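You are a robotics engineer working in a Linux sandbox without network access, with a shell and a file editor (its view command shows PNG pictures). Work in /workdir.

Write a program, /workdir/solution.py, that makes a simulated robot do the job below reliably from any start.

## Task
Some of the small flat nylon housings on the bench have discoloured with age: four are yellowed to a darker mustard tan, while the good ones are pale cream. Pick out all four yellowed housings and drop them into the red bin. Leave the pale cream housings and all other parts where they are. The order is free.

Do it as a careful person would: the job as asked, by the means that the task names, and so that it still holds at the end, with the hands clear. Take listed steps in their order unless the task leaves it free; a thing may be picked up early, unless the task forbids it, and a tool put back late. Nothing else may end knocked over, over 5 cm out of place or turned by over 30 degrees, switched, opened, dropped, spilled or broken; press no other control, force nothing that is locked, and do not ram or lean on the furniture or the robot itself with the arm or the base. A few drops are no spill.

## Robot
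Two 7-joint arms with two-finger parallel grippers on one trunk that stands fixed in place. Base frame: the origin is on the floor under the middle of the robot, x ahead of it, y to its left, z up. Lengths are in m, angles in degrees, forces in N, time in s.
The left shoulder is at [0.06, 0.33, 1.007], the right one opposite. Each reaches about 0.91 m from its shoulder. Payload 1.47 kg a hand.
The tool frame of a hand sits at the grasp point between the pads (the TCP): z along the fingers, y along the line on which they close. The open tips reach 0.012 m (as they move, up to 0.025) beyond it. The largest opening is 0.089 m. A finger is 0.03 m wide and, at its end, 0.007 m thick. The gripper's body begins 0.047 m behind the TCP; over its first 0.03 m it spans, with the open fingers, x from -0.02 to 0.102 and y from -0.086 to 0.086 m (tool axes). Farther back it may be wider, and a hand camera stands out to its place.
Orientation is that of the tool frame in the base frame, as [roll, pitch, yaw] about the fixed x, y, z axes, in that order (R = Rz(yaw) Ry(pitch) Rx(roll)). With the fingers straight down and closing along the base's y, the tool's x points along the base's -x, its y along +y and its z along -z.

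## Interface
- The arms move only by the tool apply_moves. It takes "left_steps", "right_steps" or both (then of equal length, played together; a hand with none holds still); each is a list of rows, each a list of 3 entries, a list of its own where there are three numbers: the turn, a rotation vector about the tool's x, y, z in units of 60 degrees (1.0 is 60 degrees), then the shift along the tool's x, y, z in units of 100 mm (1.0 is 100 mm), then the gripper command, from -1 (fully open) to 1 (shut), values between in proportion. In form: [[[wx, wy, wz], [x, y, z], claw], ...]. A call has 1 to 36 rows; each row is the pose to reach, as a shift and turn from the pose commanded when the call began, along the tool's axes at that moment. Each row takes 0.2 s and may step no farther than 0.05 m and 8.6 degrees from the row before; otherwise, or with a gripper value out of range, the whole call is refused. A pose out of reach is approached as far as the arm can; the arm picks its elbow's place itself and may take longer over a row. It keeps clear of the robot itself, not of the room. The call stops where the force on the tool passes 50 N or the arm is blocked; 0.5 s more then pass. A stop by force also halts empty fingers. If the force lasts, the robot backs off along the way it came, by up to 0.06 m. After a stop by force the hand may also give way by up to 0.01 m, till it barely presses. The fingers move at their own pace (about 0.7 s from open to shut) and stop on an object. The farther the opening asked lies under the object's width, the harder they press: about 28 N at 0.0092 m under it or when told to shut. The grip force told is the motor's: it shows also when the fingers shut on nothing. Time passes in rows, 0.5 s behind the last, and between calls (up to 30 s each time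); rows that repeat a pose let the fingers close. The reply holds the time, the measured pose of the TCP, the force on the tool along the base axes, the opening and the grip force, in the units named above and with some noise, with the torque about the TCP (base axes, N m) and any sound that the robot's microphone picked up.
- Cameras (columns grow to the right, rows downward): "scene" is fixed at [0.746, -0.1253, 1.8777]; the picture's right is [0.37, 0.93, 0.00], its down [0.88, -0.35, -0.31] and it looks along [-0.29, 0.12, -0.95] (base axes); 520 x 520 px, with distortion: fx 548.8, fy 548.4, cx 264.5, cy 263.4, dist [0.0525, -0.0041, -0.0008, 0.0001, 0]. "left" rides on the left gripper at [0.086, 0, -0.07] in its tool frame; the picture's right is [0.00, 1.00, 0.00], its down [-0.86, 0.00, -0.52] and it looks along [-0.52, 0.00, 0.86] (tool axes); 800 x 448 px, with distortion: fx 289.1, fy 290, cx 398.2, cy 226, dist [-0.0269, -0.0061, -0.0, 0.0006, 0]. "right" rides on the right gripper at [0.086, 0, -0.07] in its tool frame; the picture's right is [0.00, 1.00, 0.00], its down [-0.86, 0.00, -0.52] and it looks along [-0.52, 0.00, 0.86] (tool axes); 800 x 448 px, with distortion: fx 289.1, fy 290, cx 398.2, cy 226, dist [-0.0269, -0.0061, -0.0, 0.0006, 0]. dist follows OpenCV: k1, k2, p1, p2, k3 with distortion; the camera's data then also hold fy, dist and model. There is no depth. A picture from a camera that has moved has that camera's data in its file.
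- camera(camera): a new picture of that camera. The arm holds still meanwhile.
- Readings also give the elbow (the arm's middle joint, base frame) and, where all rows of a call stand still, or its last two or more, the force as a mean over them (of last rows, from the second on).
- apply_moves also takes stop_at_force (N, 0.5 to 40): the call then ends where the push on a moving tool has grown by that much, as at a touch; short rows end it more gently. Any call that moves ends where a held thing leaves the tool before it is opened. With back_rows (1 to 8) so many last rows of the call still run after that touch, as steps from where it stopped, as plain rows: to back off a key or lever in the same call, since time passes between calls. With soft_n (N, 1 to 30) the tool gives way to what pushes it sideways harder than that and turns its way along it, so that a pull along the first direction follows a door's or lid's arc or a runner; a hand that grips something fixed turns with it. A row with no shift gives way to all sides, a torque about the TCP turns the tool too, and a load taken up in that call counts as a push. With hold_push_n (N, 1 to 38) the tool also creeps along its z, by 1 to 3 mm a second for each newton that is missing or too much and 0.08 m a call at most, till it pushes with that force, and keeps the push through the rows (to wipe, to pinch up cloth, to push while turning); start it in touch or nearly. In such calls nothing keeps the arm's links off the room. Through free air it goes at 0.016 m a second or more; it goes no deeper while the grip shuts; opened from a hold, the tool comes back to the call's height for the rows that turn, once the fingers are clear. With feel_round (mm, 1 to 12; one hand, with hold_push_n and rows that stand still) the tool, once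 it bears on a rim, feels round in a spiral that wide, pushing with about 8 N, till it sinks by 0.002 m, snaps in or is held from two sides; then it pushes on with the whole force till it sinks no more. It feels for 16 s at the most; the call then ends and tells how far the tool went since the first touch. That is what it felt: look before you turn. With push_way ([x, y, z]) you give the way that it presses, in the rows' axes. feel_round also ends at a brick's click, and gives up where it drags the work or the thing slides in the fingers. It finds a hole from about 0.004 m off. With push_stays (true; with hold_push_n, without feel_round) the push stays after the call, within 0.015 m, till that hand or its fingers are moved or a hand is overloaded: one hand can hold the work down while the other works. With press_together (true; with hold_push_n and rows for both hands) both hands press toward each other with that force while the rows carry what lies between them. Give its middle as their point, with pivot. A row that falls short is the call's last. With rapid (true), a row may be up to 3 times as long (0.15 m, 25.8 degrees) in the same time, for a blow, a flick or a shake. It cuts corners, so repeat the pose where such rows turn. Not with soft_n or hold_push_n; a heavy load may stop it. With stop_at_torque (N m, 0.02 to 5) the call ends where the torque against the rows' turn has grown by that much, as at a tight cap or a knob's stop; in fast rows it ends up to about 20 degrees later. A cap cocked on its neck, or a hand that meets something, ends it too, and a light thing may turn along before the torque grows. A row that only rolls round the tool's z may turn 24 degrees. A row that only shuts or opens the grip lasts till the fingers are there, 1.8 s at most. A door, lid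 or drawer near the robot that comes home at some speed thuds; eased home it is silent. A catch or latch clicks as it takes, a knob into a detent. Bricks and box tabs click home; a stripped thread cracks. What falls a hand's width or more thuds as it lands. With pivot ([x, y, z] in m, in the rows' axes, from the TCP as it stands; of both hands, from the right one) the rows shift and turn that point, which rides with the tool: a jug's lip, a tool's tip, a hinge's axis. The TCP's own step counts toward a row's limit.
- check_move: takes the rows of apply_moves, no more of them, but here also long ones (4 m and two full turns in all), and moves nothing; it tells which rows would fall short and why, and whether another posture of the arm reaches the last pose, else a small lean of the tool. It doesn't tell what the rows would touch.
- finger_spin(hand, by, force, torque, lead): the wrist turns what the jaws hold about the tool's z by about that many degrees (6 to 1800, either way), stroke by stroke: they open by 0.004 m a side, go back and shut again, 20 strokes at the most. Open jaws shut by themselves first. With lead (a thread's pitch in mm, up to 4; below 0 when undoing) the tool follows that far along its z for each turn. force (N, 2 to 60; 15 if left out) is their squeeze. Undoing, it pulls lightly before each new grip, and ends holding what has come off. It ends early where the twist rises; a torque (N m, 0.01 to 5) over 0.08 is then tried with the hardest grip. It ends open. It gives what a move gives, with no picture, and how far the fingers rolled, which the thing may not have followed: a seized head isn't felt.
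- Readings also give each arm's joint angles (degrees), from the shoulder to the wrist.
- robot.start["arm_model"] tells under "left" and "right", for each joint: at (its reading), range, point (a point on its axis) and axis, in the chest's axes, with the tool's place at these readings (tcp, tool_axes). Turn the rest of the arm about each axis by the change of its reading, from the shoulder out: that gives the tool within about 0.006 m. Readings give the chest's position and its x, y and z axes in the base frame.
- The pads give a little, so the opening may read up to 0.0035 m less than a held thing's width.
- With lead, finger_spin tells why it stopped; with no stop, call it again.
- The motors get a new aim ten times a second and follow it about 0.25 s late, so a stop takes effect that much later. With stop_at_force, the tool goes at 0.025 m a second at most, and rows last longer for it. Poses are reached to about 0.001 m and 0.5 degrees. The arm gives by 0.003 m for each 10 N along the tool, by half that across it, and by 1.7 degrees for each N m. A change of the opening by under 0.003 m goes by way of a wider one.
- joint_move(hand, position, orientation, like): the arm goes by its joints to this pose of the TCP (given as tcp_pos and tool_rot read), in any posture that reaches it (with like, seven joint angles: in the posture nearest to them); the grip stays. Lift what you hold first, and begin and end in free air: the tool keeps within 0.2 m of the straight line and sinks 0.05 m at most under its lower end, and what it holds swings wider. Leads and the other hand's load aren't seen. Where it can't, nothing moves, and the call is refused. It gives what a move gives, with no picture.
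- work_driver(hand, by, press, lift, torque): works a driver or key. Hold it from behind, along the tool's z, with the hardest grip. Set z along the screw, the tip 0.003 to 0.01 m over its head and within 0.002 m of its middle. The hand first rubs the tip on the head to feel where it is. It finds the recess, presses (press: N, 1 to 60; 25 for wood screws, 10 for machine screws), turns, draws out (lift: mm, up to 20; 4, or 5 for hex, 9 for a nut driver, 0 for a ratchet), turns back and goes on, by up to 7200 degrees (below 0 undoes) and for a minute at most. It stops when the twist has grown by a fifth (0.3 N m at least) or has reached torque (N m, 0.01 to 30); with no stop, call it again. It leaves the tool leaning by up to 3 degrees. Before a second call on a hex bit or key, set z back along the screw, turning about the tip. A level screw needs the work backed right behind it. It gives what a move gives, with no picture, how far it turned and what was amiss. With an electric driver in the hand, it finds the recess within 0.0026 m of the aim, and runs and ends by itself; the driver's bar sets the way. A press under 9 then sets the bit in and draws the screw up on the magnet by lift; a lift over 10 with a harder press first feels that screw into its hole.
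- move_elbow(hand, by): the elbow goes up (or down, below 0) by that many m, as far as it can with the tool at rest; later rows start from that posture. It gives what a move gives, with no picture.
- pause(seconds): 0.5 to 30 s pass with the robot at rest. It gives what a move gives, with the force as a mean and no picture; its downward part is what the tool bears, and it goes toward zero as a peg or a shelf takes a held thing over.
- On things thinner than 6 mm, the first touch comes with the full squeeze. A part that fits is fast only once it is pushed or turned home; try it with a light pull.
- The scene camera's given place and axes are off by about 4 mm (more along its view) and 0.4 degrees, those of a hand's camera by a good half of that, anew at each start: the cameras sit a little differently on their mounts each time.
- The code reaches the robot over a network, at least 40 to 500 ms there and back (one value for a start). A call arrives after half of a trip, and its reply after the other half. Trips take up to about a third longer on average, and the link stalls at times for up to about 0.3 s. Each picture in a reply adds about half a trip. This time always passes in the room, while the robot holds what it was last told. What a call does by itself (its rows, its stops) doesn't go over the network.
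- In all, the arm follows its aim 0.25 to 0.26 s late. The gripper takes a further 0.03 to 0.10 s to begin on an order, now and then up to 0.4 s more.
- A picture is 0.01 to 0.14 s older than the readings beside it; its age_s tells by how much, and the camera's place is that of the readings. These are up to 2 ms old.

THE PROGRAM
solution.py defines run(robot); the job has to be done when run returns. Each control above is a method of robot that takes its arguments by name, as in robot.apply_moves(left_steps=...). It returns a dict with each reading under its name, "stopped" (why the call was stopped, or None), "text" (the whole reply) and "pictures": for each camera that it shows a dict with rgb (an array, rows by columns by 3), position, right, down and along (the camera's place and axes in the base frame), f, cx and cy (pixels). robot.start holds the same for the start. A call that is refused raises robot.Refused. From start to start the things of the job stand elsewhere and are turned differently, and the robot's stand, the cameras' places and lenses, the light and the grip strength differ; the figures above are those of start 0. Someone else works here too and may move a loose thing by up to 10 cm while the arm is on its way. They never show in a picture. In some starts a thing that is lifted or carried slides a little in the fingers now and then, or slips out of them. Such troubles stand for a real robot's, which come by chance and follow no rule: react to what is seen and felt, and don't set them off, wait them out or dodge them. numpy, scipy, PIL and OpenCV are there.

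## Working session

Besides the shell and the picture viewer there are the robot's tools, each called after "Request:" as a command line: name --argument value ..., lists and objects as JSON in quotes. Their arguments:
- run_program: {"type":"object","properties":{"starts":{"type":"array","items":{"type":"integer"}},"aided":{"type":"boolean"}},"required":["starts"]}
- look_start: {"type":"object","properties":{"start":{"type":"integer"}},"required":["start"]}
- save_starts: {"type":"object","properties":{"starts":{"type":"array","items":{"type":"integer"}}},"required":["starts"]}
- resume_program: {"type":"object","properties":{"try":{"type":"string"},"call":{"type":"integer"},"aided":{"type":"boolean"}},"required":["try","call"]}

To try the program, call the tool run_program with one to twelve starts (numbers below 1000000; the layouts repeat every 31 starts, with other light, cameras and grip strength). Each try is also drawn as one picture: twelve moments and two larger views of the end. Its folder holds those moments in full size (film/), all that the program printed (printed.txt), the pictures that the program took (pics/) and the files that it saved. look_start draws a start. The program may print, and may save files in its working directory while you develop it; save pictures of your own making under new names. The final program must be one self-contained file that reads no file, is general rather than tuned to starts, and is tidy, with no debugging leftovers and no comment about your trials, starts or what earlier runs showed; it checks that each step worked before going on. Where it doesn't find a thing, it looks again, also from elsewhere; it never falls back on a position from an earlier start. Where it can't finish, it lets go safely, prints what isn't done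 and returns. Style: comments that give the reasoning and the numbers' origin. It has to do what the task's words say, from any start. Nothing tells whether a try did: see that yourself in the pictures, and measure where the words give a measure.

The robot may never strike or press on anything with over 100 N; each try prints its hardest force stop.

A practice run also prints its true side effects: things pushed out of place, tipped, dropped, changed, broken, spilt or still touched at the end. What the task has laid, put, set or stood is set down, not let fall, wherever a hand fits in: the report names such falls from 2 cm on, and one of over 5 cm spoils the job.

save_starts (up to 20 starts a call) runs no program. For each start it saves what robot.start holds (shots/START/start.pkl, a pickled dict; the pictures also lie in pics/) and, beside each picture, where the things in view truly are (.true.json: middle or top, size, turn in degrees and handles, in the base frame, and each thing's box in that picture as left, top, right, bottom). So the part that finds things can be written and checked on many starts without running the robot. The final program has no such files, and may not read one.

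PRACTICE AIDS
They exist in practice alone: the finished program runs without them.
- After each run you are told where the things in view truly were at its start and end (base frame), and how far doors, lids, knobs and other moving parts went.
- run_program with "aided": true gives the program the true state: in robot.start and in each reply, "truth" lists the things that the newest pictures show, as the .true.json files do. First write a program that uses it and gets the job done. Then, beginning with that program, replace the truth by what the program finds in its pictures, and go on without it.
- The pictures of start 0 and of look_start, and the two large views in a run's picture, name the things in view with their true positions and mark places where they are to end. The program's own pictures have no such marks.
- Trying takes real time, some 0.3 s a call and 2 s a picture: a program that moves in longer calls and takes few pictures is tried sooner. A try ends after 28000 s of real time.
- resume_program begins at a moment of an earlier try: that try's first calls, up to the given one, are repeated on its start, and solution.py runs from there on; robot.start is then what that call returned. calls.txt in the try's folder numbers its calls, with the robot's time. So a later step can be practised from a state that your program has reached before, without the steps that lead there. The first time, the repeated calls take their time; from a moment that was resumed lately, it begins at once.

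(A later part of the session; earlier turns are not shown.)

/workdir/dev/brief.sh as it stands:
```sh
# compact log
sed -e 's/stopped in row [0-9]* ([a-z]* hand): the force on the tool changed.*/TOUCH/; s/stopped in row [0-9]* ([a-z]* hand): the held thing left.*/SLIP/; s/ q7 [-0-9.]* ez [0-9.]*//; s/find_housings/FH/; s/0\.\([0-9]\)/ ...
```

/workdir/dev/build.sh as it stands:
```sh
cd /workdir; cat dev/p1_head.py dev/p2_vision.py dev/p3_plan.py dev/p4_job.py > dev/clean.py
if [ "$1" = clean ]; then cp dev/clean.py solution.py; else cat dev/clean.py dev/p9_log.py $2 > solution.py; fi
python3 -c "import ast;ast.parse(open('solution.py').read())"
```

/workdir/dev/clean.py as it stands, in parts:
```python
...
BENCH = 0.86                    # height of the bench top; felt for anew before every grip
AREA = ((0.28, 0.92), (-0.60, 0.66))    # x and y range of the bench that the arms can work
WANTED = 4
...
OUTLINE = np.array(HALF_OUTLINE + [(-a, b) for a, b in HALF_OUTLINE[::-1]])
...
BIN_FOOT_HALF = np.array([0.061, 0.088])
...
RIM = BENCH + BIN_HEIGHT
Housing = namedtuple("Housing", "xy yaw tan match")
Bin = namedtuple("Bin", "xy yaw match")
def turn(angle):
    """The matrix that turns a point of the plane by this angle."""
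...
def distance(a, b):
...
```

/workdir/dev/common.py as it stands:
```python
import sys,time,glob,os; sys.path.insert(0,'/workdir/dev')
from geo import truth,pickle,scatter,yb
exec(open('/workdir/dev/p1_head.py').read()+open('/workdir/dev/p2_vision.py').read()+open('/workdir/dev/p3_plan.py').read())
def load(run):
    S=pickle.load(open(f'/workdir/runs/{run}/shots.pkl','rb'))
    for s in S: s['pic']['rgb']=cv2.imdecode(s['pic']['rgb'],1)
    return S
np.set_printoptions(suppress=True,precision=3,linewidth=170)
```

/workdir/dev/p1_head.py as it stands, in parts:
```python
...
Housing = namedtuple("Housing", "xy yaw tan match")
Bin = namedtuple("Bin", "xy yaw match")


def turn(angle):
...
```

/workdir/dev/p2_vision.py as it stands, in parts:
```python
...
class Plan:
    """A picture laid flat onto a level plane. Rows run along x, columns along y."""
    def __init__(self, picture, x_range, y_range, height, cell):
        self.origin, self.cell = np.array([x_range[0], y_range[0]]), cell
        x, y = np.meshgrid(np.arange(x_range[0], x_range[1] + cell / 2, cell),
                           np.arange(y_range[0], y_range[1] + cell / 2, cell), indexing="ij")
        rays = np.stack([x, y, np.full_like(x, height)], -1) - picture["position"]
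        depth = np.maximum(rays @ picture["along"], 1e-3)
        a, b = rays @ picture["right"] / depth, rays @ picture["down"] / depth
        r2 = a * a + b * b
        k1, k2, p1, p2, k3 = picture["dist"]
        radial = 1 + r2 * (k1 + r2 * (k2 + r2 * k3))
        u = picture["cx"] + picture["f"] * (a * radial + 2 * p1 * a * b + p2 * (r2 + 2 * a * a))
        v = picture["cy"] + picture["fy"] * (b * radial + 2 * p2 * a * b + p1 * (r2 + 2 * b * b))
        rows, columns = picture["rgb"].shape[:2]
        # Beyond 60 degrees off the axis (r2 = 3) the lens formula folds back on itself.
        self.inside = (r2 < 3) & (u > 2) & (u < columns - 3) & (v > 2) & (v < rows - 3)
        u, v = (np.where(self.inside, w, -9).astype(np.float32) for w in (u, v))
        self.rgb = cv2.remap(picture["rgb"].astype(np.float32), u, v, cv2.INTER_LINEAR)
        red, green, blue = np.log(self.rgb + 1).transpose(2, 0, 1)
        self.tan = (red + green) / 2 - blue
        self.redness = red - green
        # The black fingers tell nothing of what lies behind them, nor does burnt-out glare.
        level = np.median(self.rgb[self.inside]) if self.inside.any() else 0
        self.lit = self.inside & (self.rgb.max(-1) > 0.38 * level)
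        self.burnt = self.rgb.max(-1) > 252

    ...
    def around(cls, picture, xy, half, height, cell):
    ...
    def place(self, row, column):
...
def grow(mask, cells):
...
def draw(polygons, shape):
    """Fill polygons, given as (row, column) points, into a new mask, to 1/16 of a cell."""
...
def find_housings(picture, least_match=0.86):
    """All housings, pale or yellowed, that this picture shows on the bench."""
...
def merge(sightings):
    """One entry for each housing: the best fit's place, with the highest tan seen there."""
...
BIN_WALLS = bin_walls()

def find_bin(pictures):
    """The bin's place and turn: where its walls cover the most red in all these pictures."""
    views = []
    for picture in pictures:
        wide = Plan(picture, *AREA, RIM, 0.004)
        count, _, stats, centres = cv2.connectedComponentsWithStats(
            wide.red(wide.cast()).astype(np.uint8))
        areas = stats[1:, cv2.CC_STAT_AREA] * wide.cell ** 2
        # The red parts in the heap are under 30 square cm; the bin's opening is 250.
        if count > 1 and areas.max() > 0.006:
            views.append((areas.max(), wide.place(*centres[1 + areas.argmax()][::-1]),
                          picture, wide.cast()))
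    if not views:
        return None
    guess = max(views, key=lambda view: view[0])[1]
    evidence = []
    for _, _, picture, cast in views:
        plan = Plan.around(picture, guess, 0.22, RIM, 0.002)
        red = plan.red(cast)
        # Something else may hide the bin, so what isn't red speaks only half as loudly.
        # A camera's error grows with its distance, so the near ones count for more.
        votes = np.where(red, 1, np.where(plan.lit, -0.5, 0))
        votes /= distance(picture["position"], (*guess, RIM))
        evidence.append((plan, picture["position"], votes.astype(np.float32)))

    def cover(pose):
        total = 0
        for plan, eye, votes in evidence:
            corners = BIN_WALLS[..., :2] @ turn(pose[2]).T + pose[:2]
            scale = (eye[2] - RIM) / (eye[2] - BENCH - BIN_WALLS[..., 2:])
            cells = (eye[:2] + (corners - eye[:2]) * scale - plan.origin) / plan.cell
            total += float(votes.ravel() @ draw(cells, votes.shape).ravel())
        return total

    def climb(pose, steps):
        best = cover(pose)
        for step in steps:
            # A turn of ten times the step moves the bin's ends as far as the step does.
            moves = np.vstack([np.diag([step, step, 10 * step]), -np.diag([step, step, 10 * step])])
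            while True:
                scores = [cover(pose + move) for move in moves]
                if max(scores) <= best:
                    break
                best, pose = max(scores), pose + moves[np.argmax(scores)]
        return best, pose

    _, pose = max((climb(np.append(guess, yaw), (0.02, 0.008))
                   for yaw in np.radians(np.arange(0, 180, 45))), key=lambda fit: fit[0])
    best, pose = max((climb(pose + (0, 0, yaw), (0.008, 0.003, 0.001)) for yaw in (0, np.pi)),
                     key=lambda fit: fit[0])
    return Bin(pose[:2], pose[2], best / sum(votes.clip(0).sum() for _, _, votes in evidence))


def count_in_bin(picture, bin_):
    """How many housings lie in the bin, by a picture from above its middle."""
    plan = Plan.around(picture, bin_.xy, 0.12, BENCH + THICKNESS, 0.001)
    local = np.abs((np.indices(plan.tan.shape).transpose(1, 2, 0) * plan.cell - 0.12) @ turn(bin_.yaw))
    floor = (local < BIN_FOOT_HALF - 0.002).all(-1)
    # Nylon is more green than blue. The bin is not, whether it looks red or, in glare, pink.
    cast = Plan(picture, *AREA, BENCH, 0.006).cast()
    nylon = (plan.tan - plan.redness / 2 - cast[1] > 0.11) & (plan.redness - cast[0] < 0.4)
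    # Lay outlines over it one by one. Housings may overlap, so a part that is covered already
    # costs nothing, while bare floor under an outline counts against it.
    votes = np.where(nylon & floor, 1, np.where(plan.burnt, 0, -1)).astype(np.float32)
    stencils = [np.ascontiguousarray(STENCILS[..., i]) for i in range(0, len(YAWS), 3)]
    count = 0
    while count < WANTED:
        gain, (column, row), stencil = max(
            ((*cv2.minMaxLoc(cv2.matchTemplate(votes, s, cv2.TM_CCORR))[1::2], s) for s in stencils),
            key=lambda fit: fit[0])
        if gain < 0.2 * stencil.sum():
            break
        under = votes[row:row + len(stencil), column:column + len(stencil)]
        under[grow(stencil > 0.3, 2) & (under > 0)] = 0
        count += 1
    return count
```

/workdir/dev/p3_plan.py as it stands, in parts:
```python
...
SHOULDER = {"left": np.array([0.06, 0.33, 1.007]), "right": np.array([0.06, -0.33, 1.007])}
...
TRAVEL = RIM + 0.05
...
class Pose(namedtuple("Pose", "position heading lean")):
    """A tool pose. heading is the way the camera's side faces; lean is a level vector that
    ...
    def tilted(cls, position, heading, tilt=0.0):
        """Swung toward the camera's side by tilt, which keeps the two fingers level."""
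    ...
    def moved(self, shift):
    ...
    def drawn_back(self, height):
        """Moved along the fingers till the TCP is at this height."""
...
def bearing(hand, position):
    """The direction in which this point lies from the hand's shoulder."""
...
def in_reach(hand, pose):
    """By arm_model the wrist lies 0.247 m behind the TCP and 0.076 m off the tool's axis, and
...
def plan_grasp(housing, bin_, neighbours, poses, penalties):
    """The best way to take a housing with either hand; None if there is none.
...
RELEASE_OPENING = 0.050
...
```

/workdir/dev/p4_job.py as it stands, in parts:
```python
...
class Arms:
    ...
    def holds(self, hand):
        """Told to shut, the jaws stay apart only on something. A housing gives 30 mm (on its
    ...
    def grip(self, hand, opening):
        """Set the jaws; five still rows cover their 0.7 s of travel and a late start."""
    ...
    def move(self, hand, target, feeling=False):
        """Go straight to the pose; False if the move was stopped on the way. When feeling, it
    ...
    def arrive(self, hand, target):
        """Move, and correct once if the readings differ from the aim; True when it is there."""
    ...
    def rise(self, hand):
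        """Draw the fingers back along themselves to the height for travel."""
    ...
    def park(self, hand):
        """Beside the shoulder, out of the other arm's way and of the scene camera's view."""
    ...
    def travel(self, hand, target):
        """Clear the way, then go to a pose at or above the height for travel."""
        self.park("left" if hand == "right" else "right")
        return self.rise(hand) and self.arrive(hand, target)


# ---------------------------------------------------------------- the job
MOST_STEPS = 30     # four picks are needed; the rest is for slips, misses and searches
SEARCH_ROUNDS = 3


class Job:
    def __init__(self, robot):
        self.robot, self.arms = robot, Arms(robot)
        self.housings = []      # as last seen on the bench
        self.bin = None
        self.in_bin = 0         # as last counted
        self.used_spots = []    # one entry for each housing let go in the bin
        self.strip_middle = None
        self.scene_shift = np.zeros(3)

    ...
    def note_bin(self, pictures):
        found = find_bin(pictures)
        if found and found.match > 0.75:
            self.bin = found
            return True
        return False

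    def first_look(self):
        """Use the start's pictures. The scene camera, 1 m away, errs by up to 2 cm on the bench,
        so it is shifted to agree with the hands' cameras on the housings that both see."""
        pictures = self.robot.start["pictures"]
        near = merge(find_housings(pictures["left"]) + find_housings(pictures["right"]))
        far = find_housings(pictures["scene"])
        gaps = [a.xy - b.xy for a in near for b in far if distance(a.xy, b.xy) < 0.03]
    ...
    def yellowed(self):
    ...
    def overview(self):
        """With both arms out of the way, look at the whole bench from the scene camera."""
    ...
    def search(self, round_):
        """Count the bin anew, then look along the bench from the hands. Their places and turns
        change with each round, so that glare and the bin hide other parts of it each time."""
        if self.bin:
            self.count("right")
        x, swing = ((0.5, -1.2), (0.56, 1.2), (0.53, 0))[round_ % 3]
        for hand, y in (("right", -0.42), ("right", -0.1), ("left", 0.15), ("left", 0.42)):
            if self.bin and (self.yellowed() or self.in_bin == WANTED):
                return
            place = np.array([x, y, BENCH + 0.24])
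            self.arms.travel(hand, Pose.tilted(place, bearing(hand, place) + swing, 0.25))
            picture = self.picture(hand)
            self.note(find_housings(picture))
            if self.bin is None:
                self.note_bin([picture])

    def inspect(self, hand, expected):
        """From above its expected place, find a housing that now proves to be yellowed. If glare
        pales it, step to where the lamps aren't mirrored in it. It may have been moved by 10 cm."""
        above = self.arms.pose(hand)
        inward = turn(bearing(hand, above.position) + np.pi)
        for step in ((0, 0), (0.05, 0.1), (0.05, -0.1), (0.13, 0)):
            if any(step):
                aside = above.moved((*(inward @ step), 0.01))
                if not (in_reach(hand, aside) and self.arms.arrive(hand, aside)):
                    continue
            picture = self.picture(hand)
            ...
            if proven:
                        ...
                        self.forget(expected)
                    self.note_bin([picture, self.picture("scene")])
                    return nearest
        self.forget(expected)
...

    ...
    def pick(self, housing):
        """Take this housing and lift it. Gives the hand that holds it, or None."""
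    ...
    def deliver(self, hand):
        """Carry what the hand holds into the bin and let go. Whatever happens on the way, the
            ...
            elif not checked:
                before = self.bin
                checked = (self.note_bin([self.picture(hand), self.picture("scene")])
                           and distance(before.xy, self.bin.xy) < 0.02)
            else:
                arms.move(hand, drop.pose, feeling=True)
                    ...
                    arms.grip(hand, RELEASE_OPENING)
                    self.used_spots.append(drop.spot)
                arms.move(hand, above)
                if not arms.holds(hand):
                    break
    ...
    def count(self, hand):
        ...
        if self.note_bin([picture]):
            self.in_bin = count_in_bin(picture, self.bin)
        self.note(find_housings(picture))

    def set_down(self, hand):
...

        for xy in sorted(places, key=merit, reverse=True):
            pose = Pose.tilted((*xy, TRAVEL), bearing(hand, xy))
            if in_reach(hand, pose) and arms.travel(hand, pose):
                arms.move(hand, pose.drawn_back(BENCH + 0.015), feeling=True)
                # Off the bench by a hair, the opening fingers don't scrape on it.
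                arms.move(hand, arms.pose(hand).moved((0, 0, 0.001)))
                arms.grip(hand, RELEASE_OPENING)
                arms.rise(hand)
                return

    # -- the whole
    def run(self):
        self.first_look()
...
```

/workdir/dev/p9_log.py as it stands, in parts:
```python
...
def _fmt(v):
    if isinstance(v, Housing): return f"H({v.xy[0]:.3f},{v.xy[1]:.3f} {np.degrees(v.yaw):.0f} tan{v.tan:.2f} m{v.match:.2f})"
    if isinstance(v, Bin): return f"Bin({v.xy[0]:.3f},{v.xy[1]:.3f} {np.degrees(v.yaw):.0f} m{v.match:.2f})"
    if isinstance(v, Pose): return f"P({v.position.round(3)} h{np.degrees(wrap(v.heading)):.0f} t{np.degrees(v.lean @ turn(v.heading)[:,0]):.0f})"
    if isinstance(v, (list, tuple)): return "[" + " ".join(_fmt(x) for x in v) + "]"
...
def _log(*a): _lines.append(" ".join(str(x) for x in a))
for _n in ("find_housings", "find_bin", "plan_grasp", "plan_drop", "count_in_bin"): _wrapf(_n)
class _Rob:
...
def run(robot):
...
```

```bash
cd /workdir; python3 dev/events.py 005_start0 005_start25 006_start3 006_start6 006_start9 006_start12 006_start21 006_start27; sh dev/brief.sh 006_start3 170 | grep -n -B14 -A14 "take/grip.* w \.00" | head -70
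```

```text
start0 i rT.882 w36 i rT.882 w36 i rT.882 w0 w57 i i i rT.882 w36 i lT.882 w37 SLIP@81(0.551,0.041,0.988) i rT.884 w36
start25 i rT.886 w38 i rT.884 w36 i lT.882 w36 i lT.882 w36
start3 i rT.882 w0 w56 i i rT.882 w36 C1 | i rT.882 w36 C2 | i i lT.882 w36 C3 | i lT.882 w36 C4 |
start6 i rT.882 w36 C1 | i i rT.882 w36 C2 | i lT.882 w36 C3 | i lT.882 w36 C4 |
start9 i rT.882 w36 C1 | i lT.882 w36 C2 | i rT.884 w36 C3 | i lT.882 w36 C4 |
start12 i rT.882 w36 C1 | i rT.882 w36 C2 | i lT.882 w36 C3 | i lT.882 w36 C4 |
start21 i rT.884 w39 C1 | i rT.882 w36 C2 | i rT.882 w36 C3 | i i lT.883 w39 C3 | C3 | S S S S C3 | S S S S C3 | S S S S
start27 i rT.89 i i rT.883 w39 STOP@47:set_down:0.885:stopped in row 23 (right hand): the force on the tool changed by as mu SETDOWN i rT.882 w36 STOP@87:set_down:0.886:stopped in row 24 (right hand): the force on the tool changed by as mu SETDOWN i rT.882 w36 STOP@129:set_down:0.885:stopped in row 23 (right hand): the force on the tool changed by as mu SETDOWN i rT.882 w36 C1 | i rT.884 w39 STOP@193:set_down:0.894:stopped in row 21 (right hand): the force on the tool changed by as mu SETDOWN i rT.882 w36 C2 | i rT.882 w36 SLIP@254(0.631,-0.007,0.992) STOP@256:set_down:0.885:stopped in row 23 (right h
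4-find_bin Bin(.609,-.218 206 m.95)
5-plan_grasp [right P([ .423 -.181  .882] h102 t0) .056 [right 2]]
6-1 t4.8 pick/travel/park/move left 11 P([.341 .529 1.106] h-97 t-0) w .0888  
7-2 t7.5 pick/travel/arrive/move right 10 P([ .424 -.182  .991] h102 t0) w .0884  
8-3 camera right inspect #0
9-FH [H(.426,-.187 192 tan.36 m.94)]
10-4 camera scene inspect #1
11-find_bin Bin(.613,-.220 205 m.95)
12-plan_grasp [right P([ .426 -.187  .882] h102 t0) .056 [right 2]]
13-5 t9.5 pick/travel/arrive/move right 1 P([ .426 -.186  .99 ] h102 t0) w .0559  
14-6 t15.0 run/pick/take/move right 24 P([ .426 -.187  .882] h102 t-0) w .0559 TOUCH
15-7 t15.8 run/pick/take/move right 1 P([ .426 -.186  .885] h102 t-0) w .0559  
16-8 camera right take #2
17-FH []
18:9 t18.3 run/pick/take/grip right 5 P([ .426 -.187  .885] h102 t0) w .0001  
19-10 t2.4 run/pick/take/grip right 5 P([ .426 -.187  .885] h102 t0) w .0562  
20-11 t21.6 pick/take/rise/move right 3 P([ .426 -.188  .99 ] h102 t0) w .0562  
21-plan_grasp [right P([ .426 -.187  .882] h-78 t0) .056 [right 0]]
22-12 t25.9 pick/travel/arrive/move right 18 P([ .426 -.186  .99 ] h-39 t0) w .0888  
23-13 t27.6 pick/travel/arrive/move right 5 P([ .425 -.185  .99 ] h-78 t-0) w .0888  
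24-14 camera right inspect #3
25-FH [H(.435,-.231 188 tan.34 m.95)]
26-15 camera scene inspect #4
27-find_bin Bin(.609,-.207 205 m.91)
28-plan_grasp [right P([ .435 -.231  .882] h-82 t0) .056 [right 0]]
29-16 t29.7 pick/travel/arrive/move right 2 P([ .433 -.232  .989] h-82 t-0) w .0888  
30-17 camera right inspect #5
31-FH [H(.436,-.229 192 tan.35 m.94)]
32-18 camera scene inspect #6
```

```bash
cd /workdir; python3 - <<'E'
import re
p='dev/p2_vision.py'; s=open(p).read()
old=s[s.index("def find_bin(pictures):"):s.index("def count_in_bin")]
new='''def find_bin(pictures):
    """The bin's place and turn: where its walls cover the most red in all these pictures.
    None unless they take in nearly all the red nearby and one picture shows much of them."""
    views = []
    for picture in pictures:
        wide = Plan(picture, *AREA, RIM, 0.004)
        count, _, stats, centres = cv2.connectedComponentsWithStats(
            wide.red(wide.cast()).astype(np.uint8))
        areas = stats[1:, cv2.CC_STAT_AREA] * wide.cell ** 2
        # The red parts in the heap are under 30 square cm; the bin's opening is 250.
        if count > 1 and areas.max() > 0.006:
            views.append((areas.max(), wide.place(*centres[1 + areas.argmax()][::-1]),
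                          picture, wide.cast()))
    if not views:
        return None
    guess = max(views, key=lambda view: view[0])[1]
    evidence = []
    for _, _, picture, cast in views:
        plan = Plan.around(picture, guess, 0.22, RIM, 0.002)
        # An arm may hide the bin, so what isn't red speaks only half as loudly.
        # A camera's error grows with its distance, so the near ones count for more.
        votes = np.where(plan.red(cast), 1, np.where(plan.lit, -0.5, 0))
        votes /= distance(picture["position"], (*guess, RIM))
        evidence.append((plan, picture["position"], votes.astype(np.float32)))

    def outlines(pose):
        corners = BIN_WALLS[..., :2] @ turn(pose[2]).T + pose[:2]
        for plan, eye, votes in evidence:
            scale = (eye[2] - RIM) / (eye[2] - BENCH - BIN_WALLS[..., 2:])
            cells = (eye[:2] + (corners - eye[:2]) * scale - plan.origin) / plan.cell
            yield votes, draw(cells, votes.shape)

    def cover(pose):
        return sum(float(votes.ravel() @ mask.ravel()) for votes, mask in outlines(pose))

    def climb(pose, steps):
        best = cover(pose)
        for step in steps:
            # A turn of ten times the step moves the bin's ends as far as the step does.
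            moves = np.vstack([np.diag([step, step, 10 * step]), -np.diag([step, step, 10 * step])])
            while True:
                scores = [cover(pose + move) for move in moves]
                if max(scores) <= best:
                    break
                best, pose = max(scores), pose + moves[np.argmax(scores)]
        return best, pose

    _, pose = max((climb(np.append(guess, yaw), (0.02, 0.008))
                   for yaw in np.radians(np.arange(0, 180, 45))), key=lambda fit: fit[0])
    _, pose = max((climb(pose + (0, 0, yaw), (0.008, 0.003, 0.001)) for yaw in (0, np.pi)),
                  key=lambda fit: fit[0])
    red, inside, whole = np.array([((votes > 0).sum(), mask[votes > 0].sum(), mask.sum())
                                   for votes, mask in outlines(pose)], float).T
    return Bin(pose[:2], pose[2], (inside.sum() / red.sum(), (inside / whole).max()))


'''
open(p,'w').write(s.replace(old,new))
E
cat > dev/t5.py <<'E'
from common import *
from multiprocessing import Pool
def one(run):
    S=load(run); out=[]
    for i,s in enumerate(S):
        sets=[]
        if s['cam']!='scene' and i+1<len(S) and S[i+1]['cam']=='scene' and S[i+1]['by']==s['by']: sets.append(('pair',[s['pic'],S[i+1]['pic']],S[i+1]))
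        if s['by'] in('count','overview','search'): sets.append((s['by'],[s['pic']],s))
        for kind,P,ss in sets:
            T=[t for t in ss['truth'] if 'bin' in t['name']]
            if not T: continue
            b=find_bin(P)
            if b is None: out.append((run,i,s['by'],None)); continue
            t=T[0]
            out.append((run,i,s['by'],1000*distance(b.xy,t['centre'][:2]),(np.degrees(b.yaw)-t['yaw']+45)%90-45,*b.match))
    return out
if __name__=='__main__':
    R=sum(Pool(4).map(one,sys.argv[1:]),[])
    print('none',[(r[0][4:],r[1],r[2]) for r in R if r[3] is None])
    R=[r for r in R if r[3] is not None]
    for by in ('inspect','deliver','count','overview','search'):
        A=np.array([r[3:] for r in R if r[2]==by])
        if len(A): print(by,len(A),'err',np.percentile(A[:,0],[50,90,100]),'yaw',np.percentile(abs(A[:,1]),[50,90,100]),'in',np.percentile(A[:,2],[0,10,50]),'cov',np.percentile(A[:,3],[0,10,50]))
    for r in R:
        if r[3]>13 or abs(r[4])>5 or r[6]<.55: print(r[0][4:],r[1],r[2],np.array(r[3:]))
E
cd dev; nproc; time python3 t5.py 005_start0 005_start25 006_start3 006_start6 006_start9 006_start12 006_start21 006_start27
```

```text
2
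none [('start21', 29, 'search'), ('start21', 30, 'search'), ('start21', 36, 'search'), ('start21', 42, 'search')]
inspect 47 err [ 8.768 43.25  64.855] yaw [ 0.623 13.296 27.047] in [0.786 0.88  0.974] cov [0.471 0.625 0.85 ]
deliver 99 err [ 8.563 17.884 23.059] yaw [1.274 3.584 5.039] in [0.823 0.831 0.885] cov [0.493 0.666 0.719]
count 27 err [ 3.069  6.179 17.304] yaw [0.697 1.446 1.798] in [0.9   0.915 0.978] cov [0.76  0.806 0.855]
overview 9 err [9.44  9.701 9.98 ] yaw [0.125 1.216 2.193] in [0.965 0.971 0.982] cov [0.789 0.796 0.815]
search 8 err [ 5.047 18.642 39.57 ] yaw [0.961 1.151 1.594] in [0.984 0.986 0.994] cov [0.248 0.346 0.536]
start0 18 inspect [23.243 15.161  0.786  0.699]
start25 0 inspect [12.253 -6.352  0.981  0.768]
start3 11 inspect [34.815 -0.054  0.926  0.738]
start9 0 inspect [ 6.252 -1.448  0.971  0.471]
start9 23 deliver [2.713 0.58  0.956 0.494]
start21 28 search [ 5.943 -0.961  0.986  0.505]
start21 33 search [ 9.673 -0.961  0.984  0.248]
start21 35 search [ 1.508 -0.434  0.987  0.387]
start21 41 search [39.57   1.594  0.995  0.422]
start27 2 inspect [37.323 -0.146  0.995  0.76 ]
start27 4 inspect [18.961  3.865  0.896  0.648]
start27 24 inspect [ 8.489 -0.146  0.933  0.548]
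start27 64 inspect [47.563 15.015  0.869  0.807]
start27 69 deliver [21.927 -0.41   0.885  0.87 ]
start27 72 inspect [8.833 0.473 0.997 0.505]
start27 75 deliver [21.484 -3.584  0.871  0.656]
start27 77 deliver [21.825 -3.584  0.869  0.657]
start27 79 deliver [19.266 -2.747  0.869  0.664]
start27 81 deliver [19.136 -2.747  0.871  0.667]
start27 83 deliver [19.825 -4.42   0.879  0.666]
start27 85 deliver [21.829 -3.584  0.864  0.668]
start27 87 deliver [21.327 -2.747  0.86   0.664]
start27 89 deliver [23.059 -2.747  0.863  0.669]
start27 92 inspect [39.588 -0.719  0.897  0.569]
start27 98 inspect [40.375 11.577  0.9    0.812]
start27 101 deliver [15.366  1.837  0.899  0.802]
start27 103 deliver [13.838  1.837  0.896  0.797]
start27 105 deliver [13.859  1.837  0.897  0.796]
start27 107 deliver [13.883  1.837  0.898  0.799]
start27 109 deliver [14.45   1.837  0.897  0.796]
start27 111 deliver [13.811  1.837  0.896  0.796]
start27 113 deliver [13.758  1.837  0.897  0.8  ]
start27 115 deliver [13.682  1.837  0.898  0.796]
start27 118 inspect [48.939 27.047  0.887  0.795]
start27 138 inspect [64.855 20.171  0.857  0.76 ]
start27 141 deliver [14.3   -3.584  0.831  0.752]
start27 143 deliver [16.404 -3.584  0.826  0.755]
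start27 145 deliver [14.398 -3.584  0.828  0.755]
start27 147 deliver [17.072 -2.438  0.829  0.763]
start27 149 deliver [14.564 -3.011  0.831  0.754]
start27 151 deliver [14.155 -3.584  0.827  0.761]
start27 153 deliver [16.918 -3.584  0.823  0.765]
start27 155 deliver [14.97  -3.584  0.834  0.752]
start27 158 inspect [47.868 13.296  0.866  0.818]
start27 161 deliver [17.282 -3.011  0.834  0.712]
start27 163 deliver [16.711 -3.584  0.827  0.712]
start27 165 deliver [16.643 -3.584  0.829  0.709]
start27 167 deliver [16.573 -3.584  0.83   0.707]
start27 169 deliver [17.571 -3.32   0.832  0.713]
start27 171 deliver [16.551 -3.584  0.83   0.71 ]
start27 173 deliver [14.539 -3.584  0.836  0.713]
start27 175 deliver [15.804 -3.011  0.831  0.71 ]
start27 178 inspect [49.017 13.296  0.867  0.814]
start27 181 deliver [20.142 -5.039  0.883  0.77 ]
start27 183 count [17.304 -0.719  0.924  0.894]
start27 187 deliver [2.327 0.427 0.998 0.493]
real	0m31.293s
user	0m39.167s
sys	0m2.068s
```

```bash
cd /workdir; python3 - <<'E'
p='dev/p2_vision.py'; s=open(p).read()
old=s[s.index("def find_bin(pictures):"):s.index("def count_in_bin")]
new='''def bin_outline(plan, xy, yaw):
    """What a bin at this place would cover in a plan at the height of its rim."""
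    corners = BIN_WALLS[..., :2] @ turn(yaw).T + xy
    scale = (plan.eye[2] - RIM) / (plan.eye[2] - BENCH - BIN_WALLS[..., 2:])
    flat = plan.eye[:2] + (corners - plan.eye[:2]) * scale
    return draw((flat - plan.origin) / plan.cell, plan.inside.shape)


def find_bin(pictures):
    """The bin's place and turn: where its walls cover the most red in all these pictures.
    None unless one of them shows more than half of it."""
    views = []
    for picture in pictures:
        wide = Plan(picture, *AREA, RIM, 0.004)
        count, _, stats, centres = cv2.connectedComponentsWithStats(
            wide.red(wide.cast()).astype(np.uint8))
        areas = stats[1:, cv2.CC_STAT_AREA] * wide.cell ** 2
        # The red parts in the heap are under 30 square cm; the bin's opening is 250.
        if count > 1 and areas.max() > 0.006:
            views.append((areas.max(), wide.place(*centres[1 + areas.argmax()][::-1]),
                          picture, wide.cast()))
    if not views:
        return None
    guess = max(views, key=lambda view: view[0])[1]
    evidence = []
    for _, _, picture, cast in views:
        plan = Plan.around(picture, guess, 0.22, RIM, 0.002)
        # An arm may hide the bin, so what isn't red speaks only half as loudly.
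        # A camera's error grows with its distance, so the near ones count for more.
        votes = np.where(plan.red(cast), 1, np.where(plan.lit, -0.5, 0))
        evidence.append((plan, (votes / distance(plan.eye, (*guess, RIM))).astype(np.float32)))

    def cover(pose):
        return sum(float(votes.ravel() @ bin_outline(plan, pose[:2], pose[2]).ravel())
                   for plan, votes in evidence)

    def climb(pose, steps):
        best = cover(pose)
        for step in steps:
            # A turn of ten times the step moves the bin's ends as far as the step does.
            moves = np.vstack([np.diag([step, step, 10 * step]), -np.diag([step, step, 10 * step])])
            while True:
                scores = [cover(pose + move) for move in moves]
                if max(scores) <= best:
                    break
                best, pose = max(scores), pose + moves[np.argmax(scores)]
        return best, pose

    _, pose = max((climb(np.append(guess, yaw), (0.02, 0.008))
                   for yaw in np.radians(np.arange(0, 180, 45))), key=lambda fit: fit[0])
    _, pose = max((climb(pose + (0, 0, yaw), (0.008, 0.003, 0.001)) for yaw in (0, np.pi)),
                  key=lambda fit: fit[0])
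    shown = max(np.mean(votes[bin_outline(plan, pose[:2], pose[2]) > 0] > 0)
                for plan, votes in evidence)
    return Bin(pose[:2], pose[2]) if shown > 0.55 else None


def stray(picture, bin_):
    plan = Plan.around(picture, bin_.xy, 0.2, RIM, 0.004)
    red = plan.red(Plan(picture, *AREA, BENCH, 0.008).cast())
    return (red & ~grow(bin_outline(plan, *bin_), 3)).sum() * plan.cell ** 2


'''
s=s.replace(old,new)
s=s.replace("""        self.origin, self.cell = np.array([x_range[0], y_range[0]]), cell
""","""        self.origin, self.cell = np.array([x_range[0], y_range[0]]), cell
        self.eye = picture["position"]
""").replace('''- picture["position"]
        depth''','''- self.eye
        depth''')
open(p,'w').write(s)
p='dev/p1_head.py'; s=open(p).read()
s=s.replace('"xy yaw match")\n\n','"xy yaw")\n\n'); open(p,'w').write(s)
p='dev/p9_log.py'; s=open(p).read()
s=s.replace("{np.degrees(v.yaw):.0f} m{v.match:.2f})\"\n    if isinstance(v, Pose)","{np.degrees(v.yaw):.0f})\"\n    if isinstance(v, Pose)"); open(p,'w').write(s)
E
grep -n "Bin" dev/p1_head.py dev/p9_log.py
cat > dev/t5.py <<'E'
from common import *
from multiprocessing import Pool
def one(run):
    S=load(run); out=[]; rng=np.random.default_rng(0)
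    st=pickle.load(open(f'/workdir/shots/{run.split("start")[1]}/start.pkl','rb')); P=st['pictures']
    near=merge(find_housings(P['left'])+find_housings(P['right'])); far=find_housings(P['scene'])
    gaps=[a.xy-b.xy for a in near for b in far if distance(a.xy,b.xy)<.03]; sh=np.zeros(3)
    if len(gaps)>=3: sh[:2]=np.median(gaps,0)
    al=lambda p: dict(p,position=p['position']+sh)
    b=find_bin([P['left'],P['right'],al(P['scene'])])
    for i,s in enumerate(S[:90]):
        if s['cam']!='scene' and i+1<len(S) and S[i+1]['cam']=='scene' and S[i+1]['by']==s['by']:
            pp=[s['pic'],al(S[i+1]['pic'])]
            r=[stray(p,b) for p in pp]
            for d in (.03,.05,.1):
                a=rng.uniform(0,6.28); r.append(max(stray(p,b._replace(xy=b.xy+d*turn(a)[0])) for p in pp))
            out.append((run,i,s['by'],*np.array(r)*1e4))
    return out
if __name__=='__main__':
    R=sum(Pool(2).map(one,sys.argv[1:]),[])
    for by in ('inspect','deliver'):
        A=np.array([r[3:] for r in R if r[2]==by]); print(by,len(A)); print(np.percentile(A,[0,10,25,50,90,100],axis=0).round(1))
    for r in R:
        if max(r[3:5])>5: print(r[:3],np.round(r[3:5],1))
E
cd dev; time python3 t5.py 005_start0 005_start25 006_start3 006_start6 006_start9 006_start12 006_start21 006_start27
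```

```text
dev/p1_head.py:43:Bin = namedtuple("Bin", "xy yaw")
dev/p9_log.py:8:    if isinstance(v, Bin): return f"Bin({v.xy[0]:.3f},{v.xy[1]:.3f} {np.degrees(v.yaw):.0f})"
inspect 40
[[  0.    0.    0.   13.8  37.6]
 [  0.    0.   12.5  34.1  84. ]
 [  0.    0.   16.   39.1 101. ]
 [  0.    0.   19.4  51.5 114.3]
 [  1.1   0.   29.5  64.9 147.7]
 [ 15.7   0.   51.5  74.6 171.5]]
deliver 64
[[  0.    0.    0.5  21.3  59.4]
 [  0.    0.   10.4  31.3  79.9]
 [  0.    0.   13.8  38.8  92. ]
 [  2.2   0.   19.8  47.5 103.4]
 [  3.6   0.   37.3  62.2 125.5]
 [  8.2   0.   47.5  73.1 137.1]]
('006_start3', 5, 'inspect') [8.5 0. ]
('006_start27', 64, 'inspect') [15.7  0. ]
('006_start27', 67, 'deliver') [8.2 0. ]
('006_start27', 69, 'deliver') [6.4 0. ]
real	0m22.528s
user	0m36.993s
sys	0m1.076s
```

```bash
cd /workdir; python3 dev/show.py 006_start27:64,67,69 006_start3:5,6,7
```

```text
(no output)
```

View /workdir/dev/a.png

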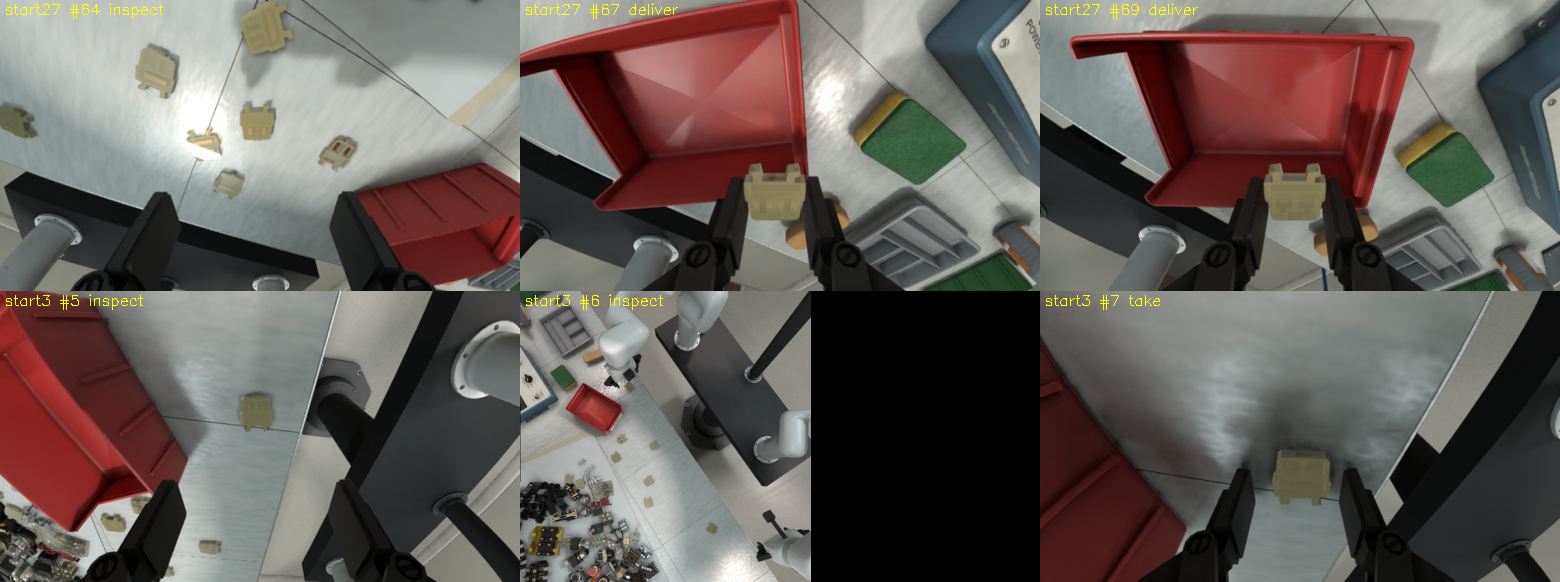

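```bash
cd /workdir; python3 - <<'E'
p='dev/p2_vision.py'; s=open(p).read()
old=s[s.index("def stray("):s.index("def count_in_bin")]
new='''def bin_moved(picture, bin_):
    """Whether red shows more than 12 mm beside the bin's known place. Up to 15 square cm of it
    are seen with the bin at rest; a shift of 5 cm lays about 45 there."""
    plan = Plan.around(picture, bin_.xy, 0.2, RIM, 0.004)
    red = plan.red(Plan(picture, *AREA, BENCH, 0.008).cast())
    return (red & ~grow(bin_outline(plan, *bin_), 3)).sum() * plan.cell ** 2 > 0.0018


'''
open(p,'w').write(s.replace(old,new))

p='dev/p4_job.py'; s=open(p).read()
def rep(a,b):
    global s
    assert s.count(a)==1,(s.count(a),a); s=s.replace(a,b)
rep('''        return self.rise(hand) and self.arrive(hand, target)
''','''        return self.rise(hand) and self.arrive(hand, target)

    def lay_down(self, hand):
        """Lower what the hand holds till it touches, and let go."""
        self.move(hand, self.pose(hand).drawn_back(BENCH + 0.01), feeling=True)
        # Off the bench by a hair, the opening fingers don't scrape on it.
        self.move(hand, self.pose(hand).moved((0, 0, 0.001)))
        self.grip(hand, RELEASE_OPENING)
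        self.rise(hand)
''')
rep('''        self.in_bin = 0         # as last counted
        self.used_spots = []    # one entry for each housing let go in the bin
''','''        self.counted = 0        # housings last seen in the bin
        self.delivered = 0      # those, and any that were let go in it but lie under another
        self.used_spots = []
''')
rep('''        found = find_bin(pictures)
        if found and found.match > 0.75:
            self.bin = found
            return True
        return False
''','''        found = find_bin(pictures)
        self.bin = found or self.bin
        return found is not None

    def bin_stands(self, picture):
        """Whether the bin is still in its place, by this picture and the scene camera's. It is
        only found anew if it isn't, because an arm that hides a part of it spoils the fit."""
        pictures, before = [picture, self.picture("scene")], self.bin
        if any(bin_moved(p, before) for p in pictures):
            self.note_bin(pictures)
        return distance(before.xy, self.bin.xy) < 0.02
''')
rep("(self.yellowed() or self.in_bin == WANTED)","(self.yellowed() or self.counted == WANTED)")
rep('''                    self.note_bin([picture, self.picture("scene")])
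                    return nearest''','''                    self.bin_stands(picture)
                    return nearest''')
rep('''                before = self.bin
                checked = (self.note_bin([self.picture(hand), self.picture("scene")])
                           and distance(before.xy, self.bin.xy) < 0.02)
''','''                checked = self.bin_stands(self.picture(hand))
''')
rep('''                    self.used_spots.append(drop.spot)
''','''                    self.used_spots.append(drop.spot)
                    self.delivered += 1
''')
rep('''            self.in_bin = count_in_bin(picture, self.bin)
''','''            self.counted = count_in_bin(picture, self.bin)
            self.delivered = max(self.delivered, self.counted)
''')
old=s[s.index("        for xy in sorted(places, key=merit"):s.index("    # -- the whole")]
rep(old,'''        for xy in sorted(places, key=merit, reverse=True):
            pose = Pose.tilted((*xy, TRAVEL), bearing(hand, xy))
            if in_reach(hand, pose) and (arms.travel(hand, pose) or not arms.holds(hand)):
                break
        if arms.holds(hand):
            arms.lay_down(hand)

''')
old=s[s.index("    def run(self):"):]
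rep(old,'''    def work(self):
        self.first_look()
        rounds = 0
        for _ in range(MOST_STEPS):
            if self.bin and self.yellowed():
                # From right to left, so that the arms take turns only once.
                hand = self.pick(min(self.yellowed(), key=lambda h: h.xy[1]))
                if hand:
                    self.deliver(hand)
                continue
            self.overview()
            if self.bin and self.yellowed():
                continue
            # Where not all are seen in the bin, the bench is searched before it is believed
            # that one hides another.
            if (self.counted == WANTED or (self.delivered >= WANTED and rounds > 0)
                    or rounds == SEARCH_ROUNDS):
                break
            self.search(rounds)
            rounds += 1

    def clear_hands(self):
        for hand in SHOULDER:
            if self.arms.holds(hand):
                self.arms.lay_down(hand)
            self.arms.park(hand)

    def report(self):
        if self.bin is None:
            print("Not done: the red bin was not found.")
        elif self.delivered < WANTED or self.yellowed():
            print(f"Not done: {self.delivered} of {WANTED} yellowed housings are in the bin "
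                  f"and {len(self.yellowed())} seen on the bench.")
        else:
            print(f"Done: {WANTED} yellowed housings are in the bin and none is left on the bench.")


def run(robot):
    job = Job(robot)
    for step in (job.work, job.clear_hands):
        try:
            step()
        except robot.Refused as refusal:
            print(f"The robot refused a call: {refusal}")
    job.report()
''')
open(p,'w').write(s)
p='dev/p9_log.py'; s=open(p).read()
s=s.replace('"count_in_bin")','"count_in_bin", "bin_moved")'); open(p,'w').write(s)
E
sh dev/build.sh
cat > dev/t6.py <<'E'
from common import *
from multiprocessing import Pool
def one(i):
    rng=np.random.default_rng(i)
    P=pickle.load(open(f'/workdir/shots/{i}/start.pkl','rb'))['pictures']; b=find_bin(list(P.values()))
    poses={h:Pose.tilted((.4,.4 if h=='left' else -.4,1.1),0) for h in SHOULDER}; out=[]
    for k in range(14):
        yaw=rng.uniform(0,6.28); gap=rng.choice([0,.005,.01,.02])
        # along a ray from the bin toward the strip
        a=rng.uniform(np.radians(40),np.radians(180)); r=.06
        while True:
            xy=b.xy+r*turn(a)[:,0]; c=np.abs((xy+OUTLINE/1000@turn(yaw).T-b.xy)@turn(b.yaw))-BIN_FOOT_HALF
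            if np.linalg.norm(c.clip(0),axis=1).min()>gap+1e-4: break
            r+=.001
        g=plan_grasp(Housing(xy,yaw,.35,1),b,[],poses,{})
        out.append((gap,g is not None,0 if g is None else np.degrees(np.linalg.norm(g.pose.lean))))
    return out
if __name__=='__main__':
    t=time.time(); R=np.array(sum(Pool(2).map(one,range(0,31,2)),[]))
    for gap in (0,.005,.01,.02):
        m=R[:,0]==gap; print(gap,m.sum(),R[m,1].mean().round(2),np.percentile(R[m&(R[:,1]>0),2],[10,50,90]))
    print(time.time()-t)
E
cd dev; python3 t6.py
```

```text
Traceback (most recent call last):
  File "/workdir/dev/t6.py", line 21, in <module>
    m=R[:,0]==gap; print(gap,m.sum(),R[m,1].mean().round(2),np.percentile(R[m&(R[:,1]>0),2],[10,50,90]))
                                                            ~~~~~~~~~~~~~^^^^^^^^^^^^^^^^^^^^^^^^^^^^^^
IndexError: index -1 is out of bounds for axis 0 with size 0
```

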